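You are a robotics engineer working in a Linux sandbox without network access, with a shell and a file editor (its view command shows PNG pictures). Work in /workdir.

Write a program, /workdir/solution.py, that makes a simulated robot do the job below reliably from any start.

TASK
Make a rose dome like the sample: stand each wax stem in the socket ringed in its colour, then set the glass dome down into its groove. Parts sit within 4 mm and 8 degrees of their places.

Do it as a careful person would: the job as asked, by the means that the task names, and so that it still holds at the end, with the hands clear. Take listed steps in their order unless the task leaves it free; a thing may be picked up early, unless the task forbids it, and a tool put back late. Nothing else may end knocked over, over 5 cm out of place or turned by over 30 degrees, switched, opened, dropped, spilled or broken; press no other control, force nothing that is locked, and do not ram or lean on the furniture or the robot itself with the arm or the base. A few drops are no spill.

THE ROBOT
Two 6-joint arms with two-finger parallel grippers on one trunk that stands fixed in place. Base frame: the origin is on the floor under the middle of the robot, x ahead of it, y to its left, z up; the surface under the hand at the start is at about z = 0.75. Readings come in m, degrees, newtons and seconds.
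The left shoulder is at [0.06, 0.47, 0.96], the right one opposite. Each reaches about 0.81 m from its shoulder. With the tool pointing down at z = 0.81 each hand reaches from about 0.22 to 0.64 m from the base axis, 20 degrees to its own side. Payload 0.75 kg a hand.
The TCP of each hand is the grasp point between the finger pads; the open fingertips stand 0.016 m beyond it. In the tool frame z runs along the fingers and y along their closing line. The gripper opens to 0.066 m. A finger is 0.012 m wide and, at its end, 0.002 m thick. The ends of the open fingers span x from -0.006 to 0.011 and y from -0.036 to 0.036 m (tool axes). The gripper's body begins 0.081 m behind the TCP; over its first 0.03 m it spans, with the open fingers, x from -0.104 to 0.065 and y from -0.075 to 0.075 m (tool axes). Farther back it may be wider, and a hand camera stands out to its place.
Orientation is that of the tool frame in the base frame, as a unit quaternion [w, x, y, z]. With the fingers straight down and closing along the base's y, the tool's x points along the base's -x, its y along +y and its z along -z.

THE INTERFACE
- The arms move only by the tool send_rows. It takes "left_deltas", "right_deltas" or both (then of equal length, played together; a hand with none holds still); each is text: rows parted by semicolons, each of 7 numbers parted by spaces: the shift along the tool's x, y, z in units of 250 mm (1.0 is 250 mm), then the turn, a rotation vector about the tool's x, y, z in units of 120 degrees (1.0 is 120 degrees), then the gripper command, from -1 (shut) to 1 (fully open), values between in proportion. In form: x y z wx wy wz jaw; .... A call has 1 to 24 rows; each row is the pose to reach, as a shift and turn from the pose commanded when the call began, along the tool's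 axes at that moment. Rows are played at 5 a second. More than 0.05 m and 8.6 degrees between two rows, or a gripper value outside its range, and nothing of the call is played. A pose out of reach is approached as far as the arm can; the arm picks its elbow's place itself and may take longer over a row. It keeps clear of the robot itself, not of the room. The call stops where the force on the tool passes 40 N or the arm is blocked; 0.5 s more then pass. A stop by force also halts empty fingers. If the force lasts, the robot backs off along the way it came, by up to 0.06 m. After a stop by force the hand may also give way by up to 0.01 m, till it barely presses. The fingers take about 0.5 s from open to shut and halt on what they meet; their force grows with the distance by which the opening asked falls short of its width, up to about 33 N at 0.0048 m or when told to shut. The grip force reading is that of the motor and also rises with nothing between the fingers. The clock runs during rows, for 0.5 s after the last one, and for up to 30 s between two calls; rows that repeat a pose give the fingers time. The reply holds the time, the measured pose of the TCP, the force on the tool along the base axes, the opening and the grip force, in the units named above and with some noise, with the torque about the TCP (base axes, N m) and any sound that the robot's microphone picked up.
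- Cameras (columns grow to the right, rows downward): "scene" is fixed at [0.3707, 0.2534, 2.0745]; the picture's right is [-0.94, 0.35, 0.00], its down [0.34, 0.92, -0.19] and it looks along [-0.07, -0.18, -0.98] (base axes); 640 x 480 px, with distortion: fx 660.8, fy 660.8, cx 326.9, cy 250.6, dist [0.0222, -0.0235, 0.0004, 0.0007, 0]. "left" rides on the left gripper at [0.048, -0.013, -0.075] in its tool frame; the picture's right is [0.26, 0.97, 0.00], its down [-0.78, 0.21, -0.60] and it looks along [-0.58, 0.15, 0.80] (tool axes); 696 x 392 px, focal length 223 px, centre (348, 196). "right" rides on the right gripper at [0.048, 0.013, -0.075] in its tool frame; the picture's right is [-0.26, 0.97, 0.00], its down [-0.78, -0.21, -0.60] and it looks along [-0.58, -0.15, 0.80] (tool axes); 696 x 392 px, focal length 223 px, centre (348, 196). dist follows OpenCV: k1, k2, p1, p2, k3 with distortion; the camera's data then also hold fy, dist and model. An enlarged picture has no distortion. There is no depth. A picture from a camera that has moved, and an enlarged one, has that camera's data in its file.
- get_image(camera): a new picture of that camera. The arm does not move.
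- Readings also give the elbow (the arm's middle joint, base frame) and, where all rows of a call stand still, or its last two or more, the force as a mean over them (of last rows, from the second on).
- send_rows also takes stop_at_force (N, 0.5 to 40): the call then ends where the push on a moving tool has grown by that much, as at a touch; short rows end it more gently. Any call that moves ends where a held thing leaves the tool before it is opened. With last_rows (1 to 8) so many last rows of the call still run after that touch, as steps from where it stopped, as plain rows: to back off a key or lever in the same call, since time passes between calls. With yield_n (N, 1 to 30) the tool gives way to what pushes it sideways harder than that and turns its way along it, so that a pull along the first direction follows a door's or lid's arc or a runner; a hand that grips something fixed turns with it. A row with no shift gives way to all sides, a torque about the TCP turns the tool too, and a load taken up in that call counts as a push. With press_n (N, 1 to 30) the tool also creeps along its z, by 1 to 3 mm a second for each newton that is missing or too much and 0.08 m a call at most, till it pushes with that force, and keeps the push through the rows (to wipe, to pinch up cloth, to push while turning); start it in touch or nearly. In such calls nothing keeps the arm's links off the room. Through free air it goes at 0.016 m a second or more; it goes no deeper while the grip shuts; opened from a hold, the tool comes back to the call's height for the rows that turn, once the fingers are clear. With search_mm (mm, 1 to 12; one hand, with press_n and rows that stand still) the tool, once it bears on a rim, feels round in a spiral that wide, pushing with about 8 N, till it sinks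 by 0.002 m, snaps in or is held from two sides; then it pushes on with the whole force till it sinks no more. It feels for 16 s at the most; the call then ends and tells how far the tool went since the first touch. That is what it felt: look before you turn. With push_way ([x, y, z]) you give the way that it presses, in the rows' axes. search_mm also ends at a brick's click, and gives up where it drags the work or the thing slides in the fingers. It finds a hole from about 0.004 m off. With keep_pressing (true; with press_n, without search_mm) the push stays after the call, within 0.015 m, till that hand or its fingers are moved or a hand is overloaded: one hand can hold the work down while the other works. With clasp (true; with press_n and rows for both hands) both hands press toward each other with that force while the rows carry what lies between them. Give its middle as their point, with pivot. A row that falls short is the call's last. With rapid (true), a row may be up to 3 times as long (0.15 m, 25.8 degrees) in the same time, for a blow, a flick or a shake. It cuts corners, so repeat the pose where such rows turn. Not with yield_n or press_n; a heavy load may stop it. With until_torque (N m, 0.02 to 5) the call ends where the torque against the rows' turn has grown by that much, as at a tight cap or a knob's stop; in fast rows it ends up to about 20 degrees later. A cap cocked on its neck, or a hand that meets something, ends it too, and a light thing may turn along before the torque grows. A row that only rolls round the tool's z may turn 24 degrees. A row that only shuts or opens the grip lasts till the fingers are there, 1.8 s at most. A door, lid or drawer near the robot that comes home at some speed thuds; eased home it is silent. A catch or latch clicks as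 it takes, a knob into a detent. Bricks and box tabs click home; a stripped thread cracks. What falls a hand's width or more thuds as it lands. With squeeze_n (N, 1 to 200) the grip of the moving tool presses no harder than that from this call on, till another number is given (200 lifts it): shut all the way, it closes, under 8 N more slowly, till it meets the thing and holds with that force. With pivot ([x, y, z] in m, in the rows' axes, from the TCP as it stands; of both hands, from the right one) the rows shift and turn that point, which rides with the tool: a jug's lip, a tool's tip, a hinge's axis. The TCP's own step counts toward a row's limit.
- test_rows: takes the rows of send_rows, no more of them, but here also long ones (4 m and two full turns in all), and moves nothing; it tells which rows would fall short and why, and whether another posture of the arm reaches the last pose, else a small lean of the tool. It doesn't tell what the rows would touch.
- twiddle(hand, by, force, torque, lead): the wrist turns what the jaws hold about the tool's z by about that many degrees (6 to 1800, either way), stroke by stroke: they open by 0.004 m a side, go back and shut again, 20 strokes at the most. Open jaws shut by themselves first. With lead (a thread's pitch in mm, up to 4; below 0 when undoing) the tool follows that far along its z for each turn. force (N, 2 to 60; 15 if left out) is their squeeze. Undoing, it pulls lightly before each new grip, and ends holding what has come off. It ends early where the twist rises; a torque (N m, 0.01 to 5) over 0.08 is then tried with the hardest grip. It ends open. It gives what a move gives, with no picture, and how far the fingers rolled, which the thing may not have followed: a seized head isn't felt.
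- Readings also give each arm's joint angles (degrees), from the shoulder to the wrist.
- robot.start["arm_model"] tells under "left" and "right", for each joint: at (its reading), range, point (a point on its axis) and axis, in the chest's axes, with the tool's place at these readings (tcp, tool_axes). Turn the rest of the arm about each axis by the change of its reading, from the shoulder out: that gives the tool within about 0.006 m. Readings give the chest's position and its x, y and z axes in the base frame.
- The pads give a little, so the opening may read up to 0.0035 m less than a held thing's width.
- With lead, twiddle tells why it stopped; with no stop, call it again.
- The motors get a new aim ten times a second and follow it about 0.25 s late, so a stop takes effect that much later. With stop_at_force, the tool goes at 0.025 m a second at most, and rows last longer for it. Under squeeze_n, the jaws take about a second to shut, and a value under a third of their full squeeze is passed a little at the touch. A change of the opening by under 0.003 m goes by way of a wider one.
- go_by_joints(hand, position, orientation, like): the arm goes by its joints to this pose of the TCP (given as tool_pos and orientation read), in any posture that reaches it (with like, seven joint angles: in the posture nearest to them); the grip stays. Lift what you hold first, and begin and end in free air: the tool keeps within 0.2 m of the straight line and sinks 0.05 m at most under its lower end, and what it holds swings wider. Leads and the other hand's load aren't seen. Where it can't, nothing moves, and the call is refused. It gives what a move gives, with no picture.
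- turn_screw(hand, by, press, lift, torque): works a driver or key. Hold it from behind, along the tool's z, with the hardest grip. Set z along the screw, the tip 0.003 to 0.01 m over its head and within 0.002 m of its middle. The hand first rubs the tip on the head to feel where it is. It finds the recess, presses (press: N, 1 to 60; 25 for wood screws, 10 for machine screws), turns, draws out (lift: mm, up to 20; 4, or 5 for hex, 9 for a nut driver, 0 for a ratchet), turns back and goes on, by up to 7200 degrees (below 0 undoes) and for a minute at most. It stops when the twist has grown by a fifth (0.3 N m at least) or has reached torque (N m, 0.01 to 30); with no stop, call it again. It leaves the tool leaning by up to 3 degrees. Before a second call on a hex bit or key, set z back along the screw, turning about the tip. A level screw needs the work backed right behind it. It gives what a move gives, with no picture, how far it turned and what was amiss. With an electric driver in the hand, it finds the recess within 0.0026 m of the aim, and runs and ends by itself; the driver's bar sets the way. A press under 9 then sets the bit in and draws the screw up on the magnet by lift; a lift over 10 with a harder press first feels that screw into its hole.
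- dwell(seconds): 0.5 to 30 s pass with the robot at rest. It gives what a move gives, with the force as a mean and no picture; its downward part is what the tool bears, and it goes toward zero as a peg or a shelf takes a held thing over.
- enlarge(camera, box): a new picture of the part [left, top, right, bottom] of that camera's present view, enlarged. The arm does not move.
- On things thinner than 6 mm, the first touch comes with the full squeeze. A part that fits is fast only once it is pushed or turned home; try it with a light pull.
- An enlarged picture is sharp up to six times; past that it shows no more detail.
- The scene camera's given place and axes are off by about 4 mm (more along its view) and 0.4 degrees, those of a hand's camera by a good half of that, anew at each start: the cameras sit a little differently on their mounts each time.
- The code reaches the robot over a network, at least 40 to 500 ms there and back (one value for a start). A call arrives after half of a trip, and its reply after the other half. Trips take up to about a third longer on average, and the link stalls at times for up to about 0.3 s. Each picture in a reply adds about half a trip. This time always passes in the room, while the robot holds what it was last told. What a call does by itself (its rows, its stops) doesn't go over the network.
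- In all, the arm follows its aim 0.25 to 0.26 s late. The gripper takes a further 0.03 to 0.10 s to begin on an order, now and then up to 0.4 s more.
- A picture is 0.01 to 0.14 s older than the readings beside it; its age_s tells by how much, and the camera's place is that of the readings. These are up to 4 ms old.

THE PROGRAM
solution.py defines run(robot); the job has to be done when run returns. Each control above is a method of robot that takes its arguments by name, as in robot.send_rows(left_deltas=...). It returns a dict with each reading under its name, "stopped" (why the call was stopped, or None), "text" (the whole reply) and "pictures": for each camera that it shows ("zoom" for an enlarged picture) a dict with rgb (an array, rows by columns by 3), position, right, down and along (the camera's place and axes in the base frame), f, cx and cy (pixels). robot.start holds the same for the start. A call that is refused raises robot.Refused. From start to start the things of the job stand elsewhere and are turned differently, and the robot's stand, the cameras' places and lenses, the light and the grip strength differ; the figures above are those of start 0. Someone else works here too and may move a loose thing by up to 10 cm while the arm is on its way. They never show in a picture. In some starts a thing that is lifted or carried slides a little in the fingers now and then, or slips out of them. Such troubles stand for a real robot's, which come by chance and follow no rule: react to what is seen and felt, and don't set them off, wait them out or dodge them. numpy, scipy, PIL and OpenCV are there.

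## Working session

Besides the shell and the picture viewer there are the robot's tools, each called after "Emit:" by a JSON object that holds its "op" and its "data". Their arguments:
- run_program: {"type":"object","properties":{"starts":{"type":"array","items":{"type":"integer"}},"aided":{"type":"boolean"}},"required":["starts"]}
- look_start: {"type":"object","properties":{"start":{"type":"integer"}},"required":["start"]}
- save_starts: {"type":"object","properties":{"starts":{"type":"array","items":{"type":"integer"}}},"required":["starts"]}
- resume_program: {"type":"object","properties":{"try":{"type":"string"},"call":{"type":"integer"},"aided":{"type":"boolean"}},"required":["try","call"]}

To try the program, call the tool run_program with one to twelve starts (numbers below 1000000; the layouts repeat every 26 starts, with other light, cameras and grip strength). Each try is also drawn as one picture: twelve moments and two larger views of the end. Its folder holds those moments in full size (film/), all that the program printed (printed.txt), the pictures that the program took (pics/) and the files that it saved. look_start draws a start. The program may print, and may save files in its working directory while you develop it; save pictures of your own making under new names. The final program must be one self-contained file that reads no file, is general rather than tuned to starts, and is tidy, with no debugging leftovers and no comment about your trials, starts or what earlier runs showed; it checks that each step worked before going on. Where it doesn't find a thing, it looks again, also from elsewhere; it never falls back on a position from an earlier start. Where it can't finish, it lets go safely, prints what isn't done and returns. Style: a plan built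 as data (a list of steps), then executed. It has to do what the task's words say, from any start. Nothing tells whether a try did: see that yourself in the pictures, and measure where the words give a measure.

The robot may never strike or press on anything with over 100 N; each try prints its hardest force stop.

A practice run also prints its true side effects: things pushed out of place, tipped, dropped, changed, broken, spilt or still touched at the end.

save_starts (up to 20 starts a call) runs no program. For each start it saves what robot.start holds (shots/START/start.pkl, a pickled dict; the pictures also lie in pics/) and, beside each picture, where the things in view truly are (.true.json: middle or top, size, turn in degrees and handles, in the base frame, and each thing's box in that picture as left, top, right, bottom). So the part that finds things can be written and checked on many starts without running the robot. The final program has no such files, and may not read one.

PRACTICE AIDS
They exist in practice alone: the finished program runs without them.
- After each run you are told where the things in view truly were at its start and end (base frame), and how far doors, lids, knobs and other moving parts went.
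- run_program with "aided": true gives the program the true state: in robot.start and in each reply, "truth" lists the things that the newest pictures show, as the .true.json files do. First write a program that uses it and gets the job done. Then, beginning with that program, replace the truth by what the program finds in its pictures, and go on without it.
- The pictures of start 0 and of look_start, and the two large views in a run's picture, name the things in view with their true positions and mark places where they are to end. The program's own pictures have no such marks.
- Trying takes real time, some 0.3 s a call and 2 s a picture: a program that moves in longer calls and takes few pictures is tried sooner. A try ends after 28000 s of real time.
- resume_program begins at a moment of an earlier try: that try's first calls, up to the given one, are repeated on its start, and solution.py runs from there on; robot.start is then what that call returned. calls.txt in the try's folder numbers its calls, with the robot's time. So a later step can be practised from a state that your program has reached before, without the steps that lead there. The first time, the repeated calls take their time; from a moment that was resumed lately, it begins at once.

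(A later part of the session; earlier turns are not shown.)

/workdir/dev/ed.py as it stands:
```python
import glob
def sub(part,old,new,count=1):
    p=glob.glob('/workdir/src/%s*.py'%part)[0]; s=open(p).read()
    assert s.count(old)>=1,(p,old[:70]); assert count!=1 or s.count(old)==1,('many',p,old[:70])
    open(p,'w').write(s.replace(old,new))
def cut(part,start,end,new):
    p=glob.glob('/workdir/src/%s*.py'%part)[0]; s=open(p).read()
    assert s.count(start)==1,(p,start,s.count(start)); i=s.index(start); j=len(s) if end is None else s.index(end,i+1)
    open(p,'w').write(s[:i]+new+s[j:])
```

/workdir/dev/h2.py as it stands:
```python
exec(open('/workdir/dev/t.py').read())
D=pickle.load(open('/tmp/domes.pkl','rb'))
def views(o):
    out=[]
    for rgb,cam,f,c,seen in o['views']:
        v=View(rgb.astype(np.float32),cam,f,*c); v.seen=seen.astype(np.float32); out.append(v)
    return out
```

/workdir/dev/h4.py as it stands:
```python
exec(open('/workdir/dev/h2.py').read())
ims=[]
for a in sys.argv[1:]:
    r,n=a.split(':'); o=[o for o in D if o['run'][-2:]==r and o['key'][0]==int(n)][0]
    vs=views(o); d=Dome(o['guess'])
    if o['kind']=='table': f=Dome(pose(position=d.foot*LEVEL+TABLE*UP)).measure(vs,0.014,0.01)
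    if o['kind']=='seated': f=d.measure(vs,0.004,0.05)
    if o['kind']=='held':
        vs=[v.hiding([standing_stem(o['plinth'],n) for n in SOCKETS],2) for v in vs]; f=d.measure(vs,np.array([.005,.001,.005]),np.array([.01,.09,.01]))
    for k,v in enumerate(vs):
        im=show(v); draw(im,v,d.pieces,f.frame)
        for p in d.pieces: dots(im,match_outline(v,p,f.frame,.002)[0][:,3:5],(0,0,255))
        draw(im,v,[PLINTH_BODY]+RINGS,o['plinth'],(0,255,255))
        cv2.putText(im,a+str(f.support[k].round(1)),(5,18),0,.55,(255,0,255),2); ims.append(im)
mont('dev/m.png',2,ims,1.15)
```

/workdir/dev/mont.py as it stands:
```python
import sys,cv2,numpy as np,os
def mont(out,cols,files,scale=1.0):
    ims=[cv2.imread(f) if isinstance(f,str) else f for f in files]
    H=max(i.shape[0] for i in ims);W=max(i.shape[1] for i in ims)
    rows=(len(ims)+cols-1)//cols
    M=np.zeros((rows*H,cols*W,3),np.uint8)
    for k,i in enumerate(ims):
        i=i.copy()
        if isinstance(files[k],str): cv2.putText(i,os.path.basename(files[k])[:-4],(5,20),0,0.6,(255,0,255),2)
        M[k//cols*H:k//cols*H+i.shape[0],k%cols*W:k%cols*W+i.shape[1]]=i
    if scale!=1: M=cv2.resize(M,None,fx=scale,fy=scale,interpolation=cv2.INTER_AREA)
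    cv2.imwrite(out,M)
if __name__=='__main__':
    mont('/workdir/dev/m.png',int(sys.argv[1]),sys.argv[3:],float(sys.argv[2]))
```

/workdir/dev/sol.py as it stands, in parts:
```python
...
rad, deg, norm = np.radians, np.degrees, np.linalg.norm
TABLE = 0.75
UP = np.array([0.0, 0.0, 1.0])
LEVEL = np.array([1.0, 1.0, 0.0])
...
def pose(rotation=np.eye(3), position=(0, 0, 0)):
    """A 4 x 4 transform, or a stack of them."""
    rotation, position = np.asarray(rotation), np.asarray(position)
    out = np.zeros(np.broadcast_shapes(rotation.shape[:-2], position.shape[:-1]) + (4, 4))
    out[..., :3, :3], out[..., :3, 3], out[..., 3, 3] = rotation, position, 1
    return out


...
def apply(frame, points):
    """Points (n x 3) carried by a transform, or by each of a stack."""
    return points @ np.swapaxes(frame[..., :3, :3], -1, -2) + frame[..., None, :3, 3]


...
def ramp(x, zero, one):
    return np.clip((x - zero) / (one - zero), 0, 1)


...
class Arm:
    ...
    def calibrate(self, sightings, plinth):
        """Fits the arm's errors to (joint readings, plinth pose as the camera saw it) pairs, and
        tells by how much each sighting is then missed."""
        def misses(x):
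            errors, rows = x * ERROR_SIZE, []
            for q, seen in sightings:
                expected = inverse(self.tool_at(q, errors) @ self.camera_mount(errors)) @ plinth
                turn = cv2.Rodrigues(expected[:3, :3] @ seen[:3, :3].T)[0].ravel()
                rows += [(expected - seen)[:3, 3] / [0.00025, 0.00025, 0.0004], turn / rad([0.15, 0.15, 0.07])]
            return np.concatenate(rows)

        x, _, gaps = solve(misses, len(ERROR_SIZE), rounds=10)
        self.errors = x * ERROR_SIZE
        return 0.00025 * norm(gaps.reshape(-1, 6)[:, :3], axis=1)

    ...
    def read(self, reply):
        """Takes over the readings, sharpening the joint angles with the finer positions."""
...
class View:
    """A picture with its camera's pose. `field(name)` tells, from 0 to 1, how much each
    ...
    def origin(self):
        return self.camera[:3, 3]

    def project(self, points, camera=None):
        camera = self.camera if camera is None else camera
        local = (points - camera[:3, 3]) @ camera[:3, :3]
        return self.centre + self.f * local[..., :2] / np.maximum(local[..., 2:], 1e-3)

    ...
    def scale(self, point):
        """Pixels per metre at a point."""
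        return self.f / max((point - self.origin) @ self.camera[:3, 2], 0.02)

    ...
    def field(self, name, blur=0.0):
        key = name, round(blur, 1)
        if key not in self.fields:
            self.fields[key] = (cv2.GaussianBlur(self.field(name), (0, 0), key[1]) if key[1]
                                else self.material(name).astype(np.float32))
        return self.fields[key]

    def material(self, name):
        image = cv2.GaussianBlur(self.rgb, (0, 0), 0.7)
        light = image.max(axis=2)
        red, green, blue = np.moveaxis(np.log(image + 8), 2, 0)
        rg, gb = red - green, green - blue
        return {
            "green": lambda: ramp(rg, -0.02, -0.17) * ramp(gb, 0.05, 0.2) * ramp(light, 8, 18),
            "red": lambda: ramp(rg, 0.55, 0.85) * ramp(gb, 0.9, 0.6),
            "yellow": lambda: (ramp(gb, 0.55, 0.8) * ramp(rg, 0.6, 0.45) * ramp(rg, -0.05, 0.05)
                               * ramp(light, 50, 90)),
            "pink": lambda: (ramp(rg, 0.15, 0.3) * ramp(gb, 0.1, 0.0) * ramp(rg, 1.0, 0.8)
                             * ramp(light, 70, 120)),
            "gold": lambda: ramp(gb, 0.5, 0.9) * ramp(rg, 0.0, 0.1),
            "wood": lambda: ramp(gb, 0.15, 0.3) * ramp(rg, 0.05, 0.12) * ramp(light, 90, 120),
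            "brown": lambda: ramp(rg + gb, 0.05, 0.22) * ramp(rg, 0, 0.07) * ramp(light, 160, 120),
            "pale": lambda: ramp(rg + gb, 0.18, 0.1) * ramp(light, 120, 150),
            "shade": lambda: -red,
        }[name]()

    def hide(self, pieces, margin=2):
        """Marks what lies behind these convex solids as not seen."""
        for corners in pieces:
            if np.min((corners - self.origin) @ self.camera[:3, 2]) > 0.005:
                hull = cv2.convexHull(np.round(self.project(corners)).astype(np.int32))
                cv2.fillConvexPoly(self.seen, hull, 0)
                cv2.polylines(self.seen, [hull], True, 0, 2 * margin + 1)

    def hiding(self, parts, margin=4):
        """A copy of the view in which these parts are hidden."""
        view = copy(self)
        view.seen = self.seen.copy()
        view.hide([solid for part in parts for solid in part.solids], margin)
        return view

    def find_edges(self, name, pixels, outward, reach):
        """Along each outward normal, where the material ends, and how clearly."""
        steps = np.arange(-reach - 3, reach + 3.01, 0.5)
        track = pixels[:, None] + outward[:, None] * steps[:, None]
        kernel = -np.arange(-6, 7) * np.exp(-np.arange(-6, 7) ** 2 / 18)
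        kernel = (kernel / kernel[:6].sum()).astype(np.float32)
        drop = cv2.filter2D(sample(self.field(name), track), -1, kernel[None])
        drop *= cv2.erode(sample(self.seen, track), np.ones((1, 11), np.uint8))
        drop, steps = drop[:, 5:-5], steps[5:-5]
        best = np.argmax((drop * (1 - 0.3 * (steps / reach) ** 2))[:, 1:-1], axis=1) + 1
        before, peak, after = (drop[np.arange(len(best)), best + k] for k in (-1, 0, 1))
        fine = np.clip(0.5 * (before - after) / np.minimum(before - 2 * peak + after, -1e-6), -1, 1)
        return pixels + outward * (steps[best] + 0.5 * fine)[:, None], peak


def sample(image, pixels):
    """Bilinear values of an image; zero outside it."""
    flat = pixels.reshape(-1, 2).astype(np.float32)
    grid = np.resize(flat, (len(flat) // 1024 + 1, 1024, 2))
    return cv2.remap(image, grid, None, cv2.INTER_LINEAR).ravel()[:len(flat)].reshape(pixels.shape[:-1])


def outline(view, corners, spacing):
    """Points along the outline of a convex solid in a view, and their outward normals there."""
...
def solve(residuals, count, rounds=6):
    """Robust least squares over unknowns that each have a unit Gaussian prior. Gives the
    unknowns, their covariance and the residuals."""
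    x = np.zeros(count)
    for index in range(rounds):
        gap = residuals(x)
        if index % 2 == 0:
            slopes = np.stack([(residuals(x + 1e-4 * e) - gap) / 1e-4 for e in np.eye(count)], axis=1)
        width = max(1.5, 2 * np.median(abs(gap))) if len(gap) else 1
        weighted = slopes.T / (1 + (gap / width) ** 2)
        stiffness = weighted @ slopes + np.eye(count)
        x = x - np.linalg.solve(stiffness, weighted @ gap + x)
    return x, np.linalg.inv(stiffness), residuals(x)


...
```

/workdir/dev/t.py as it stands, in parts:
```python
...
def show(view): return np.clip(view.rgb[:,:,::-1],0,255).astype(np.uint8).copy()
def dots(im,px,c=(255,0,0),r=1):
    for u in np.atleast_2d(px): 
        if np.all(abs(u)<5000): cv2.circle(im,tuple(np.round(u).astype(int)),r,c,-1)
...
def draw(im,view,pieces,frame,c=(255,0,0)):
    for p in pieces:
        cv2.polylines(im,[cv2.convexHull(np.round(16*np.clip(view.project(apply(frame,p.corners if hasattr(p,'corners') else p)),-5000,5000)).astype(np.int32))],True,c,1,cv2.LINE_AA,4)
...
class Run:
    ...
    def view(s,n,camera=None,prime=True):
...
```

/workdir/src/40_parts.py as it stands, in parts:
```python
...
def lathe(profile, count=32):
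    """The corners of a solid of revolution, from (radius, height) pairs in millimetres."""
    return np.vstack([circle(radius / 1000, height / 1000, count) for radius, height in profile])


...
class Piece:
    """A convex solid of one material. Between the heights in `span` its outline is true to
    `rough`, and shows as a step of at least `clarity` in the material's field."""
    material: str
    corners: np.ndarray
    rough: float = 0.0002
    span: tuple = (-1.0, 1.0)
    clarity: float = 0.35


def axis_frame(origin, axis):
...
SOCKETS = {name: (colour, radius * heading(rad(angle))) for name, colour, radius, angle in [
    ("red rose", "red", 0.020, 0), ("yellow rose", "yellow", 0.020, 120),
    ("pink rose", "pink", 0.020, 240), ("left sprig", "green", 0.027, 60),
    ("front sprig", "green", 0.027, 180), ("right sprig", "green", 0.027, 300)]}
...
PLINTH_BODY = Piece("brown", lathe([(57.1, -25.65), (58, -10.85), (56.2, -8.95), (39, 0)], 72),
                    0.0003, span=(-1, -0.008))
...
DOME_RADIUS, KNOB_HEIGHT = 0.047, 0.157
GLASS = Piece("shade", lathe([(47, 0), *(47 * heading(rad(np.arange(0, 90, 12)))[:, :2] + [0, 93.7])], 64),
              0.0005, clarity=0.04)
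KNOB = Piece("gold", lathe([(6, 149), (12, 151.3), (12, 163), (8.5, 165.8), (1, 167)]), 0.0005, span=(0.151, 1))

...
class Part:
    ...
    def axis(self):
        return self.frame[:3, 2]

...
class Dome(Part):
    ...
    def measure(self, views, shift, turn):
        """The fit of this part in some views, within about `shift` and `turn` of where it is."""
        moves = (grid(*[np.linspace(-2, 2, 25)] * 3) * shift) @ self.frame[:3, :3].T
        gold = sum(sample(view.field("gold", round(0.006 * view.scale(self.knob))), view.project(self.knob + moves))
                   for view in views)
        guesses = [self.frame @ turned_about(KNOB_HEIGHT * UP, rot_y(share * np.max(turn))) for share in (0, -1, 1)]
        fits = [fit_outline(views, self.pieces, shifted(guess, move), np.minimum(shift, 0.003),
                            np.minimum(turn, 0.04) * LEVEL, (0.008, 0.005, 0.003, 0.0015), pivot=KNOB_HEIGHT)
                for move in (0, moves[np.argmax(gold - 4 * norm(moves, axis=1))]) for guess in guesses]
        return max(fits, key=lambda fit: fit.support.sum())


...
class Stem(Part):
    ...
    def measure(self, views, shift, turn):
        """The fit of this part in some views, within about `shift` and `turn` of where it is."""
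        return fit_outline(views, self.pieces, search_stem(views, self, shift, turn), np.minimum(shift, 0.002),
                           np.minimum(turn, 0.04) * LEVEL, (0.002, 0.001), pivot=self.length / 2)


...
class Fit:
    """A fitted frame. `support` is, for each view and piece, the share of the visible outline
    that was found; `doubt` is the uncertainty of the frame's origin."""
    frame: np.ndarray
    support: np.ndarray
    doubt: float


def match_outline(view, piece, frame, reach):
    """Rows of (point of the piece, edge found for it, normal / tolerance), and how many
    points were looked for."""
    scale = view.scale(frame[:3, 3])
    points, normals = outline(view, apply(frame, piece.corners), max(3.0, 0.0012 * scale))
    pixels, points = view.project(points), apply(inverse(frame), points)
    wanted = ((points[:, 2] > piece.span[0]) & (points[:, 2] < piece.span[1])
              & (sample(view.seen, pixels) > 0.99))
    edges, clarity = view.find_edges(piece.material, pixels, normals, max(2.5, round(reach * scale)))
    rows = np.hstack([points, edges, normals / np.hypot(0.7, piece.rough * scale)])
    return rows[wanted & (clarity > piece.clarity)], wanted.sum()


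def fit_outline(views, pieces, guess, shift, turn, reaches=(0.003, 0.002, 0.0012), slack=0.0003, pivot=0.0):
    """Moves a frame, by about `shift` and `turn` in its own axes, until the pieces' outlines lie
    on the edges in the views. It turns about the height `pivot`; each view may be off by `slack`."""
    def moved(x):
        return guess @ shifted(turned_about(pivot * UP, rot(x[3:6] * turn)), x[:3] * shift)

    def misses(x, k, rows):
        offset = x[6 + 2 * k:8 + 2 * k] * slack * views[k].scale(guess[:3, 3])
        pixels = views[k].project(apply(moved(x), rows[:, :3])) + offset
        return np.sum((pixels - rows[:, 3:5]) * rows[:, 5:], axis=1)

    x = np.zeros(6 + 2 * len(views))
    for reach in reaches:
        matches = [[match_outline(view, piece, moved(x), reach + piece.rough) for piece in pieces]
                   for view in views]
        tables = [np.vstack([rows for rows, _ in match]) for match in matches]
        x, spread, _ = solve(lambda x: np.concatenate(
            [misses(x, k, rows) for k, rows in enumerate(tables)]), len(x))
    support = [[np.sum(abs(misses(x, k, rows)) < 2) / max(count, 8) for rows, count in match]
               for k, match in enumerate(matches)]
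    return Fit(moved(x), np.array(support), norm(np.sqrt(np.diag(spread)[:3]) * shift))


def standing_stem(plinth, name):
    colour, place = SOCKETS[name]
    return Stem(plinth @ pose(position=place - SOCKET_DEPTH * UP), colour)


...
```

View /workdir/dev/m.png

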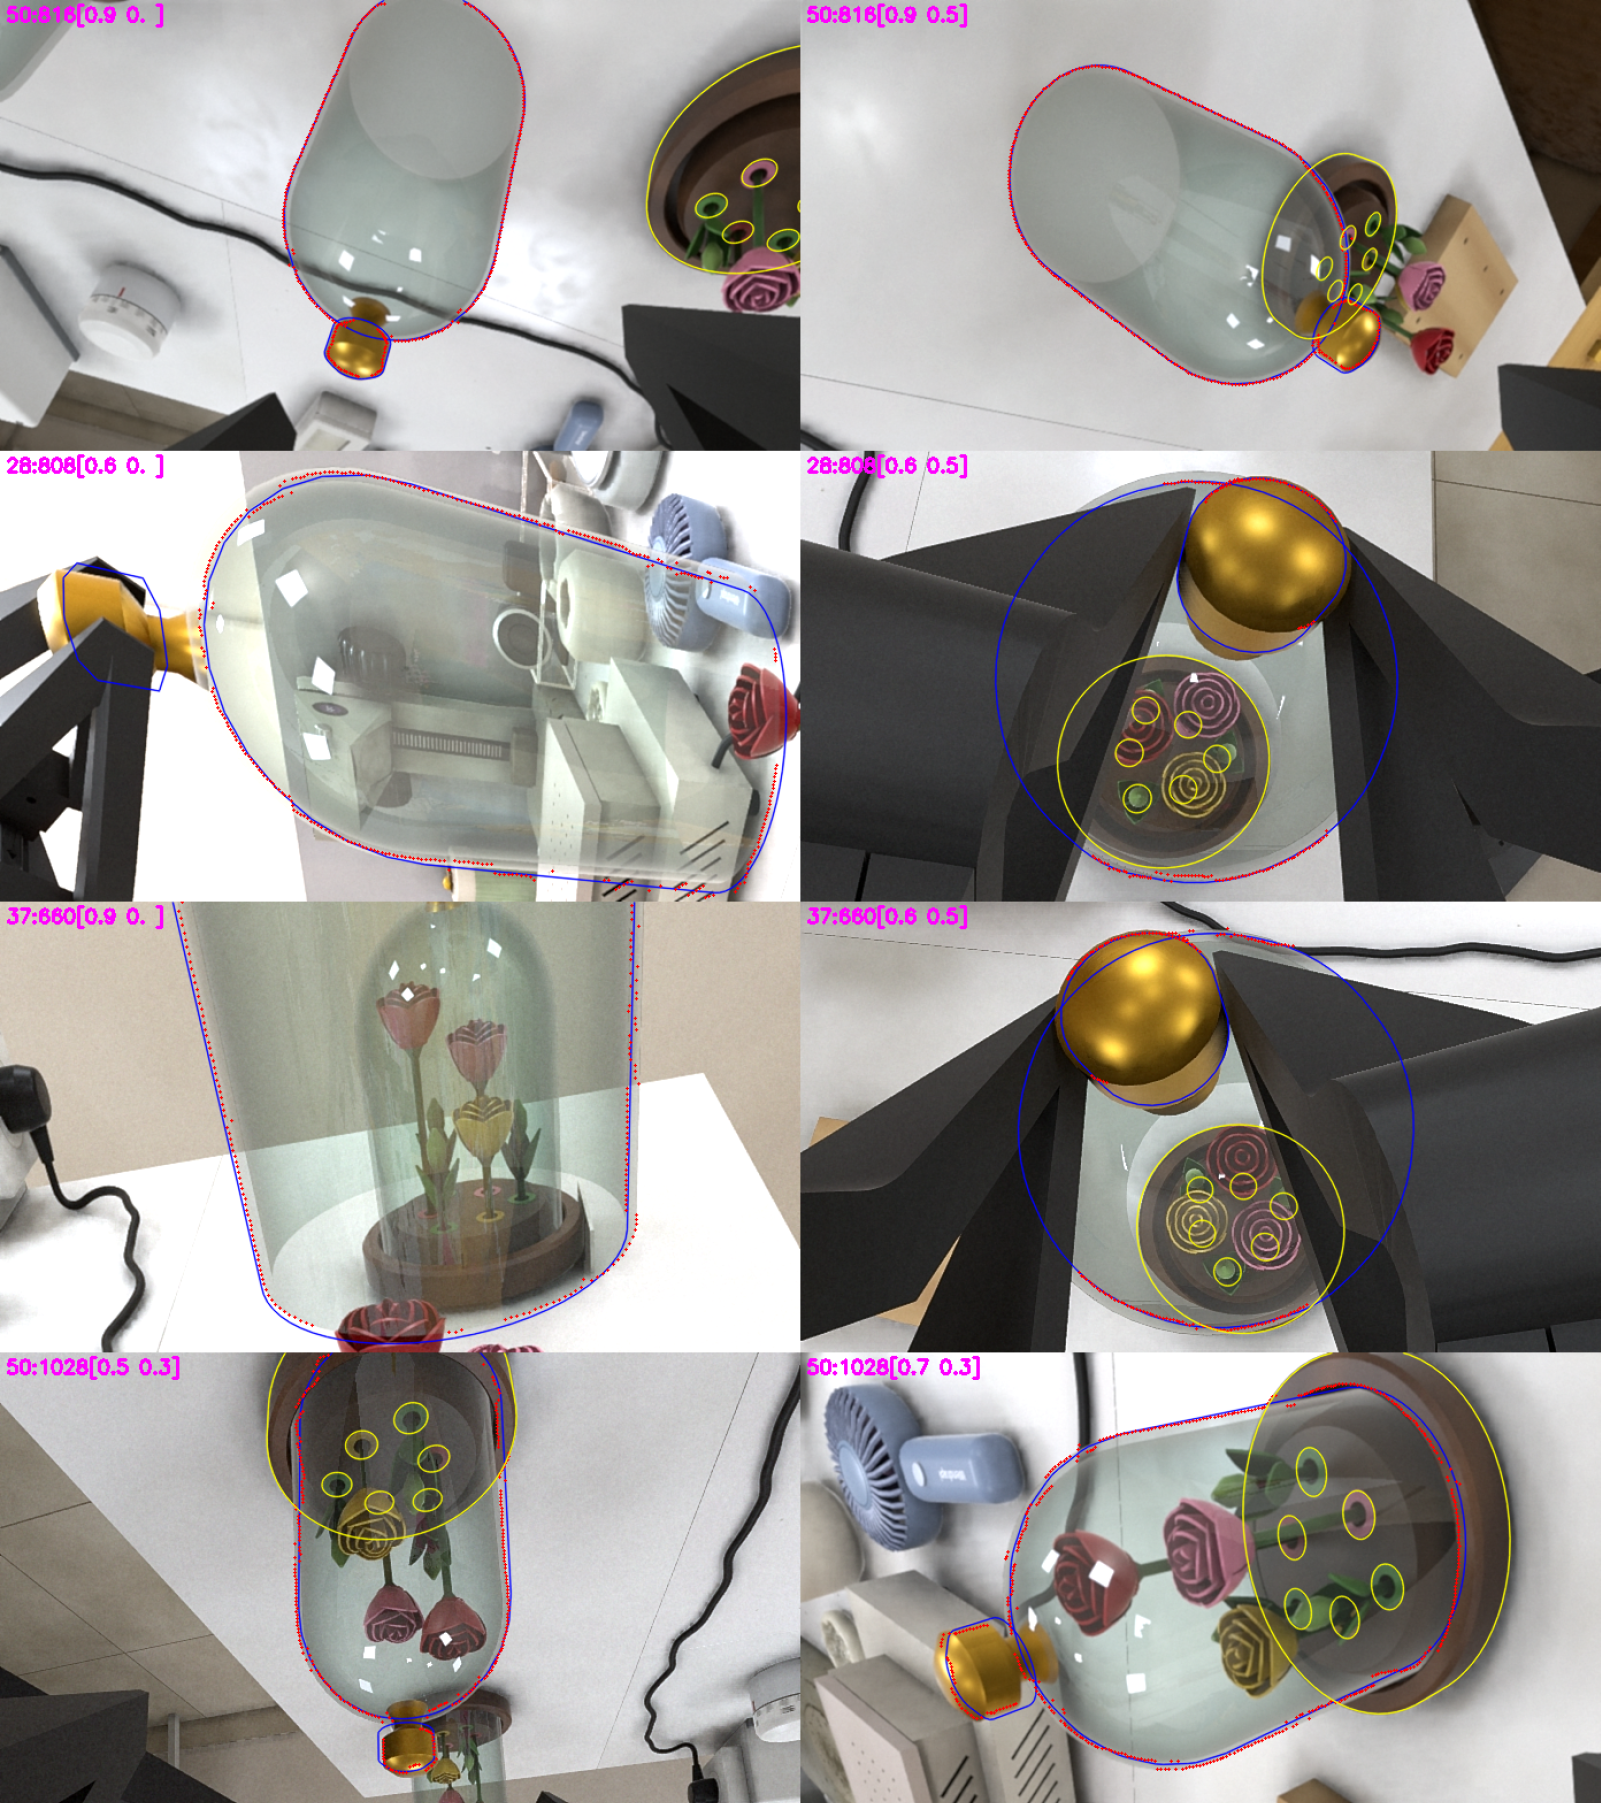

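```bash
cd /workdir; cat > /tmp/x.py <<'EOF'
exec(open('/workdir/dev/h2.py').read())
np.set_printoptions(precision=2,sign=' ',floatmode='fixed')
S=[(o,views(o)) for o in D if o['kind']=='table' and o['tilt']==0 and norm(o['middle'][:2]-o['guess'][:2,3])<.005]
fr=pickle.load(open('/tmp/fr.pkl','rb')); st=np.arange(-5,3.1,.5); print(st)
for piece,lo in (GLASS,.06),(KNOB,.151):
    P=[]
    for (o,vs),f in zip(S,fr):
        for v in vs:
            f=fit_outline([v],[GLASS],f,0.001,0.003,(0.001,0.001),slack=0).frame
            pts,n=outline(v,apply(f,piece.corners),3); k=pts[:,2]>TABLE+lo; pts,n=pts[k],n[k]
            sc=np.array([v.scale(p) for p in pts]); tr=v.project(pts)[:,None]+n[:,None]*(sc[:,None]*st/1000)[...,None]
            L=np.log(cv2.GaussianBlur(v.rgb,(0,0),.7)+8); p=np.stack([sample(L[...,c].copy(),tr) for c in range(3)],-1); P.append(p[p[:,-1].min(1)>np.log(140)])
    P=np.vstack(P)
    if piece is GLASS:
        for c in range(3): print('rgb'[c],np.median(P[...,c]-P[:,-1:,c],0))
    else:
        for q in 10,50,90: print('gb',np.percentile(P[...,1]-P[...,2],q,0))
        for q in 10,50,90: print('rg',np.percentile(P[...,0]-P[...,1],q,0))
EOF
python3 /tmp/x.py
```

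```text
[-5.00 -4.50 -4.00 -3.50 -3.00 -2.50 -2.00 -1.50 -1.00 -0.50  0.00  0.50  1.00  1.50  2.00  2.50  3.00]
r [-0.42 -0.43 -0.43 -0.42 -0.39 -0.33 -0.26 -0.25 -0.24 -0.21 -0.13 -0.03 -0.00  0.00  0.00  0.00  0.00]
g [-0.38 -0.39 -0.39 -0.39 -0.37 -0.30 -0.25 -0.23 -0.23 -0.21 -0.13 -0.03 -0.00  0.00  0.00  0.00  0.00]
b [-0.42 -0.43 -0.43 -0.43 -0.41 -0.34 -0.27 -0.25 -0.25 -0.23 -0.14 -0.03 -0.00 -0.00  0.00  0.00  0.00]
gb [ 0.72  0.68  0.66  0.67  0.70  0.69  0.63  0.51  0.29  0.07  0.01 -0.01 -0.02 -0.02 -0.02 -0.02 -0.02]
gb [ 0.97  0.96  0.94  0.93  0.91  0.87  0.81  0.71  0.53  0.27  0.08  0.01 -0.00 -0.01 -0.01 -0.01 -0.01]
gb [ 1.12  1.12  1.11  1.10  1.09  1.07  1.04  0.98  0.88  0.74  0.55  0.30  0.10  0.04  0.03  0.03  0.02]
rg [ 0.12  0.10  0.10  0.13  0.17  0.20  0.21  0.19  0.14  0.05  0.01 -0.00 -0.01 -0.02 -0.03 -0.03 -0.03]
rg [ 0.25  0.25  0.25  0.25  0.25  0.26  0.25  0.25  0.22  0.14  0.05  0.01  0.00 -0.00 -0.00 -0.00 -0.00]
rg [ 0.29  0.29  0.30  0.30  0.30  0.31  0.31  0.30  0.29  0.27  0.23  0.16  0.06  0.01  0.01  0.01  0.01]
```

```bash
cd /workdir; cat > /tmp/e.py <<'EOF'
exec(open('/workdir/dev/ed.py').read())
sub('30','''            "wood":''','''            "brass": lambda: ramp(gb, 0.05, 0.5),
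            "wood":''')
sub('30','''            "pale": lambda: ramp(rg + gb, 0.18, 0.1) * ramp(light, 120, 150),
            "shade": lambda: -red,''','''            "shade": lambda: -red,
            "glass": lambda: -np.maximum(red, np.log(90)),''')
sub('30','''    def find_edges(self, name, pixels, outward, reach):
        """Along each outward normal, where the material ends, and how clearly."""''','''    def find_edges(self, name, pixels, outward, reach, wall=0.0):
        """Along each outward normal, where the material ends, and how clearly. A clear wall
        shows a second edge so many pixels inside the first."""''')
sub('30','''        drop *= cv2.erode(''','''        if wall:
            inner = cv2.filter2D(sample(self.field(name), track - wall * outward[:, None]), -1, kernel[None])
            drop = 0.15 * (np.tanh(drop / 0.15) + 0.7 * np.tanh(inner / 0.15))
        drop *= cv2.erode(''')
sub('40','''    clarity: float = 0.35
''','''    clarity: float = 0.35
    wall: float = 0.0
''')
sub('40','GLASS = Piece("shade"','GLASS = Piece("glass"')
sub('40','0.0005, clarity=0.04)','0.0005, clarity=0.04, wall=0.0026)')
sub('40','KNOB = Piece("gold", lathe([(6, 149), (12, 151.3), (12, 163),','KNOB = Piece("brass", lathe([(6, 149), (11.8, 151.3), (11.8, 163),')
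sub('40','''    scale = view.scale(frame[:3, 3])
    points, normals''','''    scale = view.scale(apply(frame, piece.corners).mean(axis=0))
    points, normals''')
sub('40','max(2.5, round(reach * scale)))','max(2.5, round(reach * scale)), piece.wall * scale)')
EOF
grep -n '"pale"' src/*; python3 /tmp/e.py; cat > dev/h2.py <<'EOF'
exec(open('/workdir/dev/t.py').read())
D=pickle.load(open('/tmp/domes.pkl','rb'))
def views(o):
    out=[]
    for rgb,cam,f,c,seen in o['views']:
        v=View(rgb.astype(np.float32),cam,f,*c); v.seen=seen.astype(np.float32)
        if o['kind']!='table':
            v=v.hiding([standing_stem(o['plinth'],n) for n in SOCKETS],2); v.hide([apply(o['plinth'],PLINTH_BODY.corners)])
        out.append(v)
    return out
def meas(o,vs):
    d=Dome(o['guess'])
    if o['kind']=='table': return Dome(pose(position=d.foot*LEVEL+TABLE*UP)).measure(vs,0.014,0.01)
    if o['kind']=='seated': return d.measure(vs,0.004,0.05)
    return d.measure(vs,np.array([.005,.001,.005]),np.array([.01,.09,.01]))
EOF
cat > dev/h3.py <<'EOF'
exec(open('/workdir/dev/h2.py').read())
np.set_printoptions(precision=1,sign=' ',floatmode='fixed')
E={}
for o in D:
    if o['kind'] not in sys.argv[1:] or o['tilt']>20: continue
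    f=meas(o,views(o)); e=Dome(f.frame); err=1000*(e.middle-o['middle']); E.setdefault(o['kind'],[]).append([*err,*f.support[:2].ravel()])
    if norm(err)>2.6 or o['kind']=='seated' or abs(deg(norm(e.axis[:2]))-o['tilt'])>1.3: print(o['kind'],o['run'][-2:],o['key'][0],'err',err,'foot',1000*(e.foot-o['plinth'][:3,3]),'tilt',deg(e.axis[:2]),o['tilt'],f.support.ravel())
for k,v in E.items(): print(k,len(v)); print(np.percentile(v,[3,25,50,75,97],axis=0))
EOF
sed -i '/o\[.kind.\]/d; /vs=\[v.hiding/d; s/vs=views(o); d=Dome(o\[.guess.\])/&; f=meas(o,vs)/' dev/h4.py
(python3 dev/h3.py table seated > /tmp/o1 &  python3 dev/h3.py held; wait; cat /tmp/o1)
```

```text
src/30_view.py:62:            "pale": lambda: ramp(rg + gb, 0.18, 0.1) * ramp(light, 120, 150),
held 28 668 err [ 4.6  3.1  1.5] foot [   7.7    4.4  117.1] tilt [-2.8 -1.6] 0 [ 0.9  0.4  0.6  0.9]
held 28 685 err [-1.0 -2.5  0.7] foot [  0.5   5.0  64.3] tilt [-0.4 -2.4] 4 [ 0.6  0.2  0.9  0.9]
held 28 799 err [ 6.4  3.3  0.5] foot [  13.8    5.7  111.3] tilt [-4.4 -2.4] 0 [ 0.8  0.0  0.5  0.9]
held 28 808 err [ 2.2  1.7 -0.3] foot [   8.8    6.1  105.5] tilt [-3.9 -3.1] 3 [ 0.8  0.0  0.7  0.9]
held 28 827 err [-3.2  1.5 -0.5] foot [-5.8  3.0  8.1] tilt [ 1.7 -1.7] 4 [ 0.8  0.0  1.0  1.0]
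held 30 907 err [-0.8 -0.4  4.4] foot [  2.6  -3.5 114.9] tilt [-1.0  0.1] 1 [ 0.8  0.0  0.6  0.9]
held 37 671 err [ 0.3  0.5  1.4] foot [-2.7 -6.3 66.0] tilt [ 0.7  2.6] 4 [ 1.0  0.0  0.7  0.9]
held 37 681 err [ 3.9  0.8  0.5] foot [ 9.6  2.6  4.2] tilt [-3.2 -1.2] 5 [ 0.9  0.0  0.9  1.0]
held 96
[[-1.1 -1.3 -0.9  0.7  0.0  0.4  0.2]
 [-0.6 -0.6 -0.1  0.8  0.0  0.7  0.9]
 [-0.2 -0.3  0.2  0.9  0.0  1.0  1.0]
 [ 0.3  0.3  0.5  1.0  0.5  1.0  1.0]
 [ 2.4  1.7  1.5  1.0  1.0  1.0  1.0]]
table 28 748 err [ 1.7  0.0  2.2] foot [ -33.4 -168.1  -26.3] tilt [ 0.1  0.1] 0 [ 0.9  0.8  0.8  0.8]
table 29 708 err [-2.4 -9.2  2.5] foot [ -67.8 -144.6  -25.7] tilt [-1.8 -5.3] 0 [ 0.9  0.2  0.3  0.0]
table 37 715 err [ 5.4 -0.4 -0.4] foot [  86.3 -163.7  -28.9] tilt [ 0.1  0.2] 0 [ 0.9  0.8  0.9  0.8]
seated 50 986 err [-0.1 -0.2  0.6] foot [ -0.3  -0.2 -17.9] tilt [ 0.2 -0.0] 0 [ 0.9  0.9  0.9  0.9]
seated 50 986 err [-0.1 -0.1  0.7] foot [ -0.3  -0.1 -17.8] tilt [ 0.2 -0.0] 0 [ 0.9  0.9  0.9  0.9  0.9  1.0]
seated 50 986 err [-0.1 -0.1  0.6] foot [ -0.3  -0.1 -17.9] tilt [ 0.1 -0.0] 0 [ 0.9  0.9  0.9  0.9  0.9  1.0  0.9  0.9]
seated 50 1028 err [ 0.1 -0.4  0.8] foot [ -0.4  -0.4 -17.7] tilt [ 0.4 -0.0] 0 [ 0.9  0.7  0.9  0.9]
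seated 50 1028 err [ 0.1 -0.3  0.8] foot [ -0.4  -0.2 -17.7] tilt [ 0.3 -0.1] 0 [ 0.9  0.7  0.8  0.9  0.9  0.9]
seated 50 1028 err [-0.0 -0.3  0.8] foot [ -0.4  -0.2 -17.7] tilt [ 0.3 -0.1] 0 [ 0.9  0.7  0.8  0.9  1.0  0.9  0.9  0.9]
seated 50 1055 err [-0.1 -0.1  0.8] foot [ -0.0  -0.6 -17.7] tilt [-0.1  0.3] 0 [ 0.9  0.8  0.8  0.8]
table 43
[[-1.7 -2.0 -0.6  0.9  0.2  0.8  0.3]
 [-0.4 -0.9  0.2  0.9  0.8  0.9  0.8]
 [ 0.5 -0.3  0.5  0.9  0.8  0.9  0.8]
 [ 1.1  0.0  0.7  0.9  0.9  0.9  0.9]
 [ 1.7  0.7  1.9  0.9  0.9  1.0  0.9]]
seated 7
[[-0.1 -0.4  0.6  0.9  0.7  0.8  0.8]
 [-0.1 -0.3  0.7  0.9  0.7  0.8  0.9]
 [-0.1 -0.2  0.8  0.9  0.8  0.9  0.9]
 [ 0.0 -0.1  0.8  0.9  0.9  0.9  0.9]
 [ 0.1 -0.1  0.8  0.9  0.9  0.9  0.9]]
```

```bash
cd /workdir; python3 dev/h4.py 28:668 28:799 30:907 37:681; grep -h "pick dome\|held lean -" runs/019_start{28,30,37}/trace.txt | cut -c1-160
```

```text
[429 740]   held lean -85 place 18.8 bite 2.5 y 0.0 0.0025
[643 1101]  pick dome direct left cost 0.34 open 66 lean -55 place 155.5 bite 11.0 y 0.0 roll 0 q [ 44  34  80  59  30 103]
[655 1124]   held lean -55 place 154.2 bite 11.8 y 0.0 0.0232
[773 1317]  pick dome direct left cost 0.34 open 66 lean -55 place 155.5 bite 11.0 y 0.0 roll 0 q [ 45  33  80  59  29 103]
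[787 1344]   held lean -55 place 154.6 bite 11.8 y 0.0 0.0232
[361 532]   held lean -85 place 50.4 bite 4.8 y 0.0 0.003
[475 699]   held lean -85 place 16.5 bite 4.3 y 0.0 0.003
[682 1006]  pick dome direct right cost 0.34 open 66 lean -65 place 155.5 bite 11.0 y 0.0 roll 0 q [  62    7  136 -113   43  -40]
[694 1026]   held lean -65 place 155.6 bite 12.3 y 0.0 0.0232
[798 1174]  pick dome direct right cost 0.24 open 66 lean -45 place 155.5 bite 11.0 y 0.0 roll 0 q [ 55   2 122 119 -33  83]
[809 1193]   held lean -45 place 153.8 bite 11.9 y 0.0 0.0232
[885 1304]  pick dome direct right cost 0.19 open 66 lean -55 place 155.5 bite 11.0 y 0.0 roll 0 q [ 58   2 130 -91  32 -66]
[898 1326]   held lean -55 place 153.8 bite 10.3 y 0.0 0.0236
[981 1449]  pick dome direct right cost 0.19 open 66 lean -45 place 155.5 bite 11.0 y 0.0 roll 0 q [ 54   2 121 120 -33  81]
[994 1470]   held lean -45 place 153.1 bite 11.1 y 0.0 0.0236
[626 897]  pick dome direct right cost 0.51 open 66 lean -55 place 155.5 bite 11.0 y 0.0 roll 0 q [ 43  31  85 -64  38 -90]
[639 917]   held lean -55 place 155.1 bite 11.8 y 0.0 0.0234
[763 1081]  pick dome direct right cost 0.35 open 66 lean -55 place 155.5 bite 11.0 y 0.0 roll 0 q [ 43  32  82 -62  38 -92]
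[776 1101]   held lean -55 place 152.7 bite 11.0 y 0.0 0.0234
[860 1225]  pick dome direct right cost 0.42 open 66 lean -56 place 155.5 bite 11.0 y 0.0 roll 0 q [ 44  33  80 -61  39 -93]
[875 1248]   held lean -56 place 154.9 bite 11.7 y 0.0 0.0234
```

View /workdir/dev/m.png

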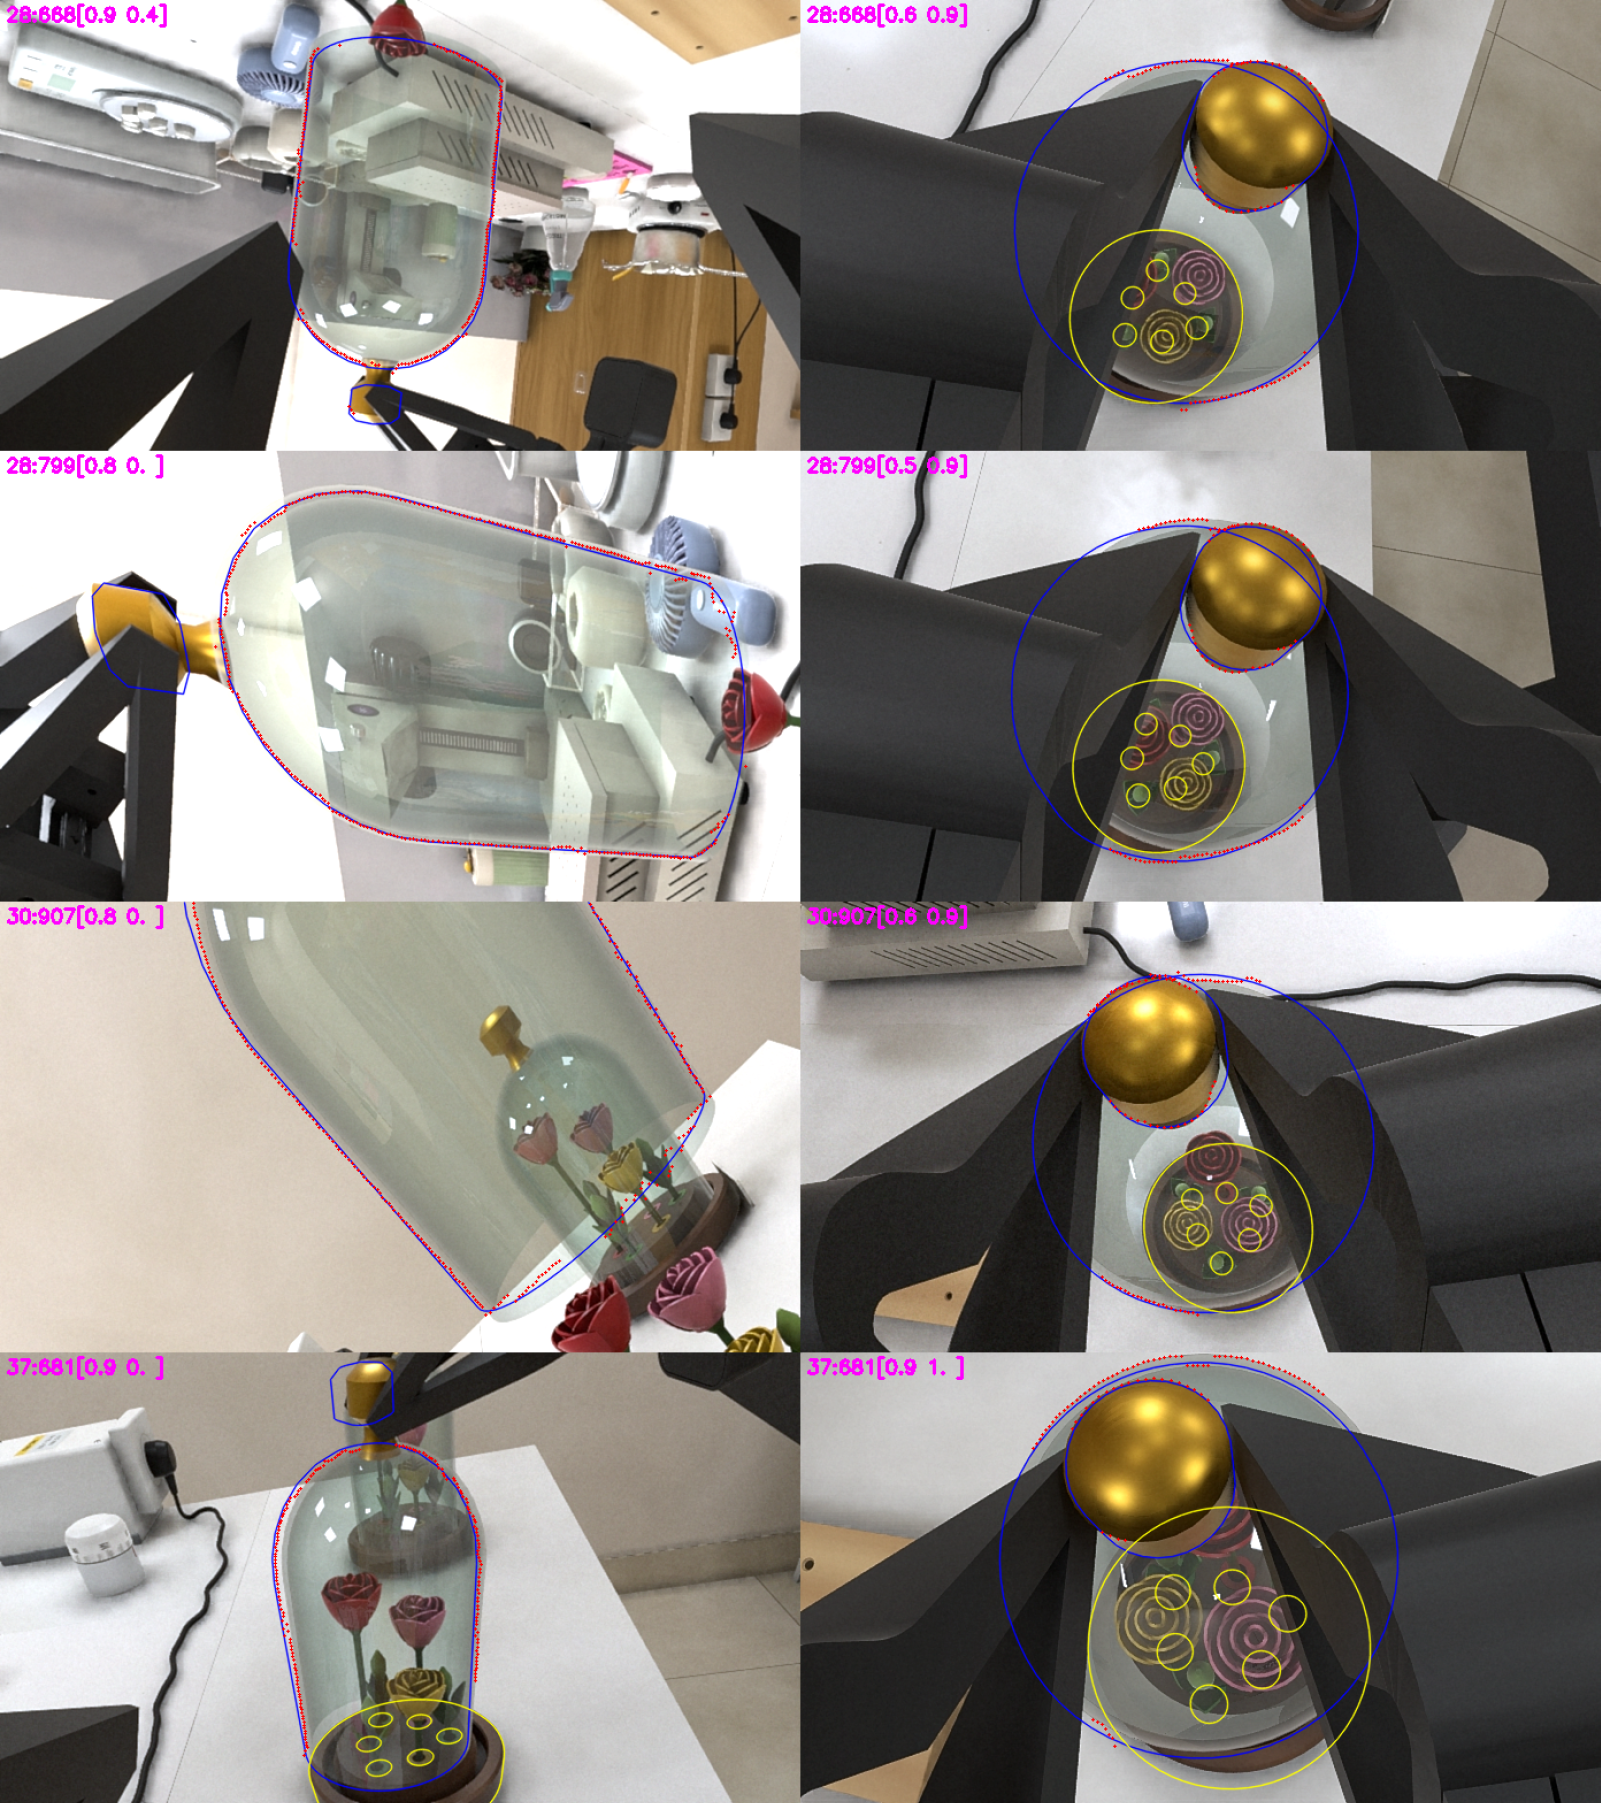

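```bash
cd /workdir; cat > /tmp/e.py <<'EOF'
exec(open('/workdir/dev/ed.py').read())
sub('30','reach, wall=0.0):','reach, walls):')
sub('30','''A clear wall
        shows a second edge so many pixels inside the first."""''','''A clear wall
        shows a second edge, `walls` pixels inside the first."""''')
cut('30','        if wall:','        drop *= cv2.erode(','''        if walls.any():
            inner = sample(self.field(name), track - (walls[:, None] * outward)[:, None])
            drop = 0.12 * np.tanh(drop / 0.15) + 0.15 * np.tanh(cv2.filter2D(inner, -1, kernel[None]) / 0.15)
''')
sub('40','''    edges, clarity = view.find_edges(piece.material, pixels, normals, max(2.5, round(reach * scale)), piece.wall * scale)
    rows = np.hstack([points, edges, normals / np.hypot(0.7, piece.rough * scale)])''','''    edges, clarity = view.find_edges(piece.material, pixels, normals, max(2.5, round(reach * scale)),
                                     piece.wall * scale * (points[:, 2] > 0.001))
    rows = np.column_stack([points, edges, normals / np.hypot(0.7, piece.rough * scale), clarity / piece.clarity])''')
sub('40','normal / tolerance), and how many\n    points','normal / tolerance, clarity), and how\n    many points')
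sub('40','rows[:, 5:], axis=1)','rows[:, 5:7], axis=1)')
sub('40','x, spread, _ = solve(','x, _ = solve(')
sub('40','''    return Fit(moved(x), np.array(support), norm(np.sqrt(np.diag(spread)[:3]) * shift))''','''    strength = sum(rows[:, 7] @ np.exp(-misses(x, k, rows) ** 2 / 2) / max(count, 8)
                   for k, match in enumerate(matches) for rows, count in match)
    return Fit(moved(x), np.array(support), strength)''')
sub('40','''`doubt` is the uncertainty of the frame's origin."""''','''`strength` grows with how clear and close the edges are."""''')
sub('40','    doubt: float','    strength: float')
sub('40','key=lambda fit: fit.support.sum())','key=lambda fit: fit.strength)')
sub('30','''Gives the
    unknowns, their covariance and the residuals."""''','''Gives the
    unknowns and the residuals."""''')
sub('30','return x, np.linalg.inv(stiffness), residuals(x)','return x, residuals(x)')
sub('20','x, _, gaps = solve','x, gaps = solve')
EOF
python3 /tmp/e.py; grep -n "solve(\|find_edges\|doubt" src/* | cut -c1-120; (python3 dev/h3.py table seated | grep -v "^seated 50" > /tmp/o1 &  python3 dev/h3.py held; wait; cat /tmp/o1)
```

```text
src/20_arm.py:190:        x, gaps = solve(misses, len(ERROR_SIZE), rounds=10)
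src/30_view.py:82:    def find_edges(self, name, pixels, outward, reach, walls):
src/30_view.py:138:def solve(residuals, count, rounds=6):
src/30_view.py:149:        x = x - np.linalg.solve(stiffness, weighted @ gap + x)
src/40_parts.py:224:    edges, clarity = view.find_edges(piece.material, pixels, normals, max(2.5, round(reach * scale))
src/40_parts.py:246:        x, _ = solve(lambda x: np.concatenate(
held 28 677 err [-2.1 -2.6  1.1] foot [ -5.0  -1.4 108.7] tilt [ 2.0 -0.1] 3 [ 0.7  0.4  0.8  0.9]
held 28 799 err [ 4.4  2.7  2.0] foot [   9.3    3.0  112.6] tilt [-2.6 -0.9] 0 [ 0.8  0.0  0.7  0.9]
held 28 808 err [ 2.1  1.6  1.0] foot [   8.5    5.4  106.7] tilt [-3.7 -2.5] 3 [ 0.8  0.0  0.8  0.9]
held 28 827 err [-3.6  1.2 -0.7] foot [-6.7  2.5  7.9] tilt [ 2.1 -1.6] 4 [ 0.8  0.0  0.8  1.0]
held 30 907 err [-0.8 -0.3  2.8] foot [  1.9  -4.2 113.3] tilt [-0.5  0.6] 1 [ 0.7  0.0  0.6  0.9]
held 37 650 err [ 0.9  0.7  1.5] foot [   1.0    4.2  111.0] tilt [-0.1 -1.7] 0 [ 1.0  0.0  0.6  0.9]
held 37 660 err [ 0.4  0.9  2.5] foot [  1.2  -1.1 110.0] tilt [-0.6  0.0] 2 [ 0.9  0.0  0.6  1.0]
held 37 671 err [ 0.3  0.8  1.3] foot [-2.6 -5.7 65.9] tilt [ 0.7  2.4] 4 [ 1.0  0.0  0.7  0.9]
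held 37 681 err [ 4.0  1.0  1.0] foot [ 10.0   3.1   4.7] tilt [-3.4 -1.4] 5 [ 0.9  0.0  0.9  1.0]
held 96
[[-1.2 -1.0 -0.8  0.7  0.0  0.4  0.2]
 [-0.6 -0.6 -0.0  0.8  0.0  0.7  0.9]
 [-0.2 -0.2  0.3  0.9  0.0  1.0  1.0]
 [ 0.2  0.4  0.6  1.0  0.5  1.0  1.0]
 [ 1.6  1.6  1.8  1.0  1.0  1.0  1.0]]
table 28 748 err [ 1.6  0.1  2.2] foot [ -33.5 -168.0  -26.3] tilt [ 0.1  0.0] 0 [ 0.9  0.8  0.8  0.8]
table 29 708 err [ -4.1 -11.4   1.8] foot [ -68.2 -145.0  -26.1] tilt [-2.7 -6.4] 0 [ 0.9  0.0  0.3  0.0]
table 37 715 err [ 5.3 -0.3 -0.5] foot [  86.2 -163.6  -29.0] tilt [ 0.1  0.2] 0 [ 0.9  0.8  0.9  0.8]
table 43
[[-1.8 -2.1 -0.5  0.8  0.2  0.8  0.4]
 [-0.4 -0.9  0.2  0.9  0.8  0.9  0.8]
 [ 0.6 -0.4  0.5  0.9  0.8  0.9  0.8]
 [ 1.1  0.1  0.7  0.9  0.9  0.9  0.9]
 [ 1.7  0.7  1.6  1.0  0.9  1.0  0.9]]
seated 7
[[-0.2 -0.4  0.6  0.9  0.7  0.8  0.8]
 [-0.1 -0.3  0.7  0.9  0.7  0.8  0.9]
 [-0.0 -0.3  0.8  0.9  0.8  0.8  0.9]
 [ 0.0 -0.2  0.8  0.9  0.9  0.9  0.9]
 [ 0.1 -0.2  0.9  0.9  0.9  0.9  0.9]]
```

```bash
cd /workdir; cat > /tmp/x.py <<'EOF'
exec(open('/workdir/dev/h2.py').read())
np.set_printoptions(precision=1,sign=' ',floatmode='fixed')
ims=[]
for a in '28:799 30:907 37:650'.split():
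    r,n=a.split(':'); o=[o for o in D if o['run'][-2:]==r and o['key'][0]==int(n)][0]
    vs=views(o); d=Dome(o['guess']); print(a,'guess err',1000*(d.middle-o['middle']),deg(d.axis[:2]))
    for k,v in enumerate(vs):
        f=d.measure([v],np.array([.005,.001,.005]),np.array([.01,.03,.01])); e=Dome(f.frame); print('  ',k,1000*(e.middle-o['middle']),deg(e.axis[:2]),f.support)
        im=show(v); draw(im,v,d.pieces,f.frame); draw(im,v,d.pieces,d.frame,(0,255,0)); im[v.seen<.5]//=2
        for p in d.pieces: dots(im,match_outline(v,p,f.frame,.002)[0][:,3:5],(0,0,255))
        ims.append(im)
mont('dev/m.png',2,ims,1.3)
EOF
python3 /tmp/x.py
```

```text
28:799 guess err [ 0.1  1.9  4.5] [ 0.1 -0.4]
   0 [ 6.7  3.8  1.9] [-0.4  0.2] [[ 0.8  0.0]]
   1 [-3.4 -1.2  3.0] [ 3.3  1.9] [[ 0.7  0.9]]
30:907 guess err [-0.6  1.2  4.3] [-0.2  0.5]
   0 [-0.8 -1.3  5.5] [-0.5 -0.2] [[ 0.7  0.0]]
   1 [-0.1  2.2  2.5] [-1.1 -1.0] [[ 0.6  1.0]]
37:650 guess err [-1.3 -1.6  2.7] [ 0.5  0.5]
   0 [ 1.2  1.7  1.6] [ 0.5 -1.0] [[ 1.0  0.0]]
   1 [ 1.9 -0.9  5.6] [-2.6 -1.4] [[ 0.7  0.8]]
```

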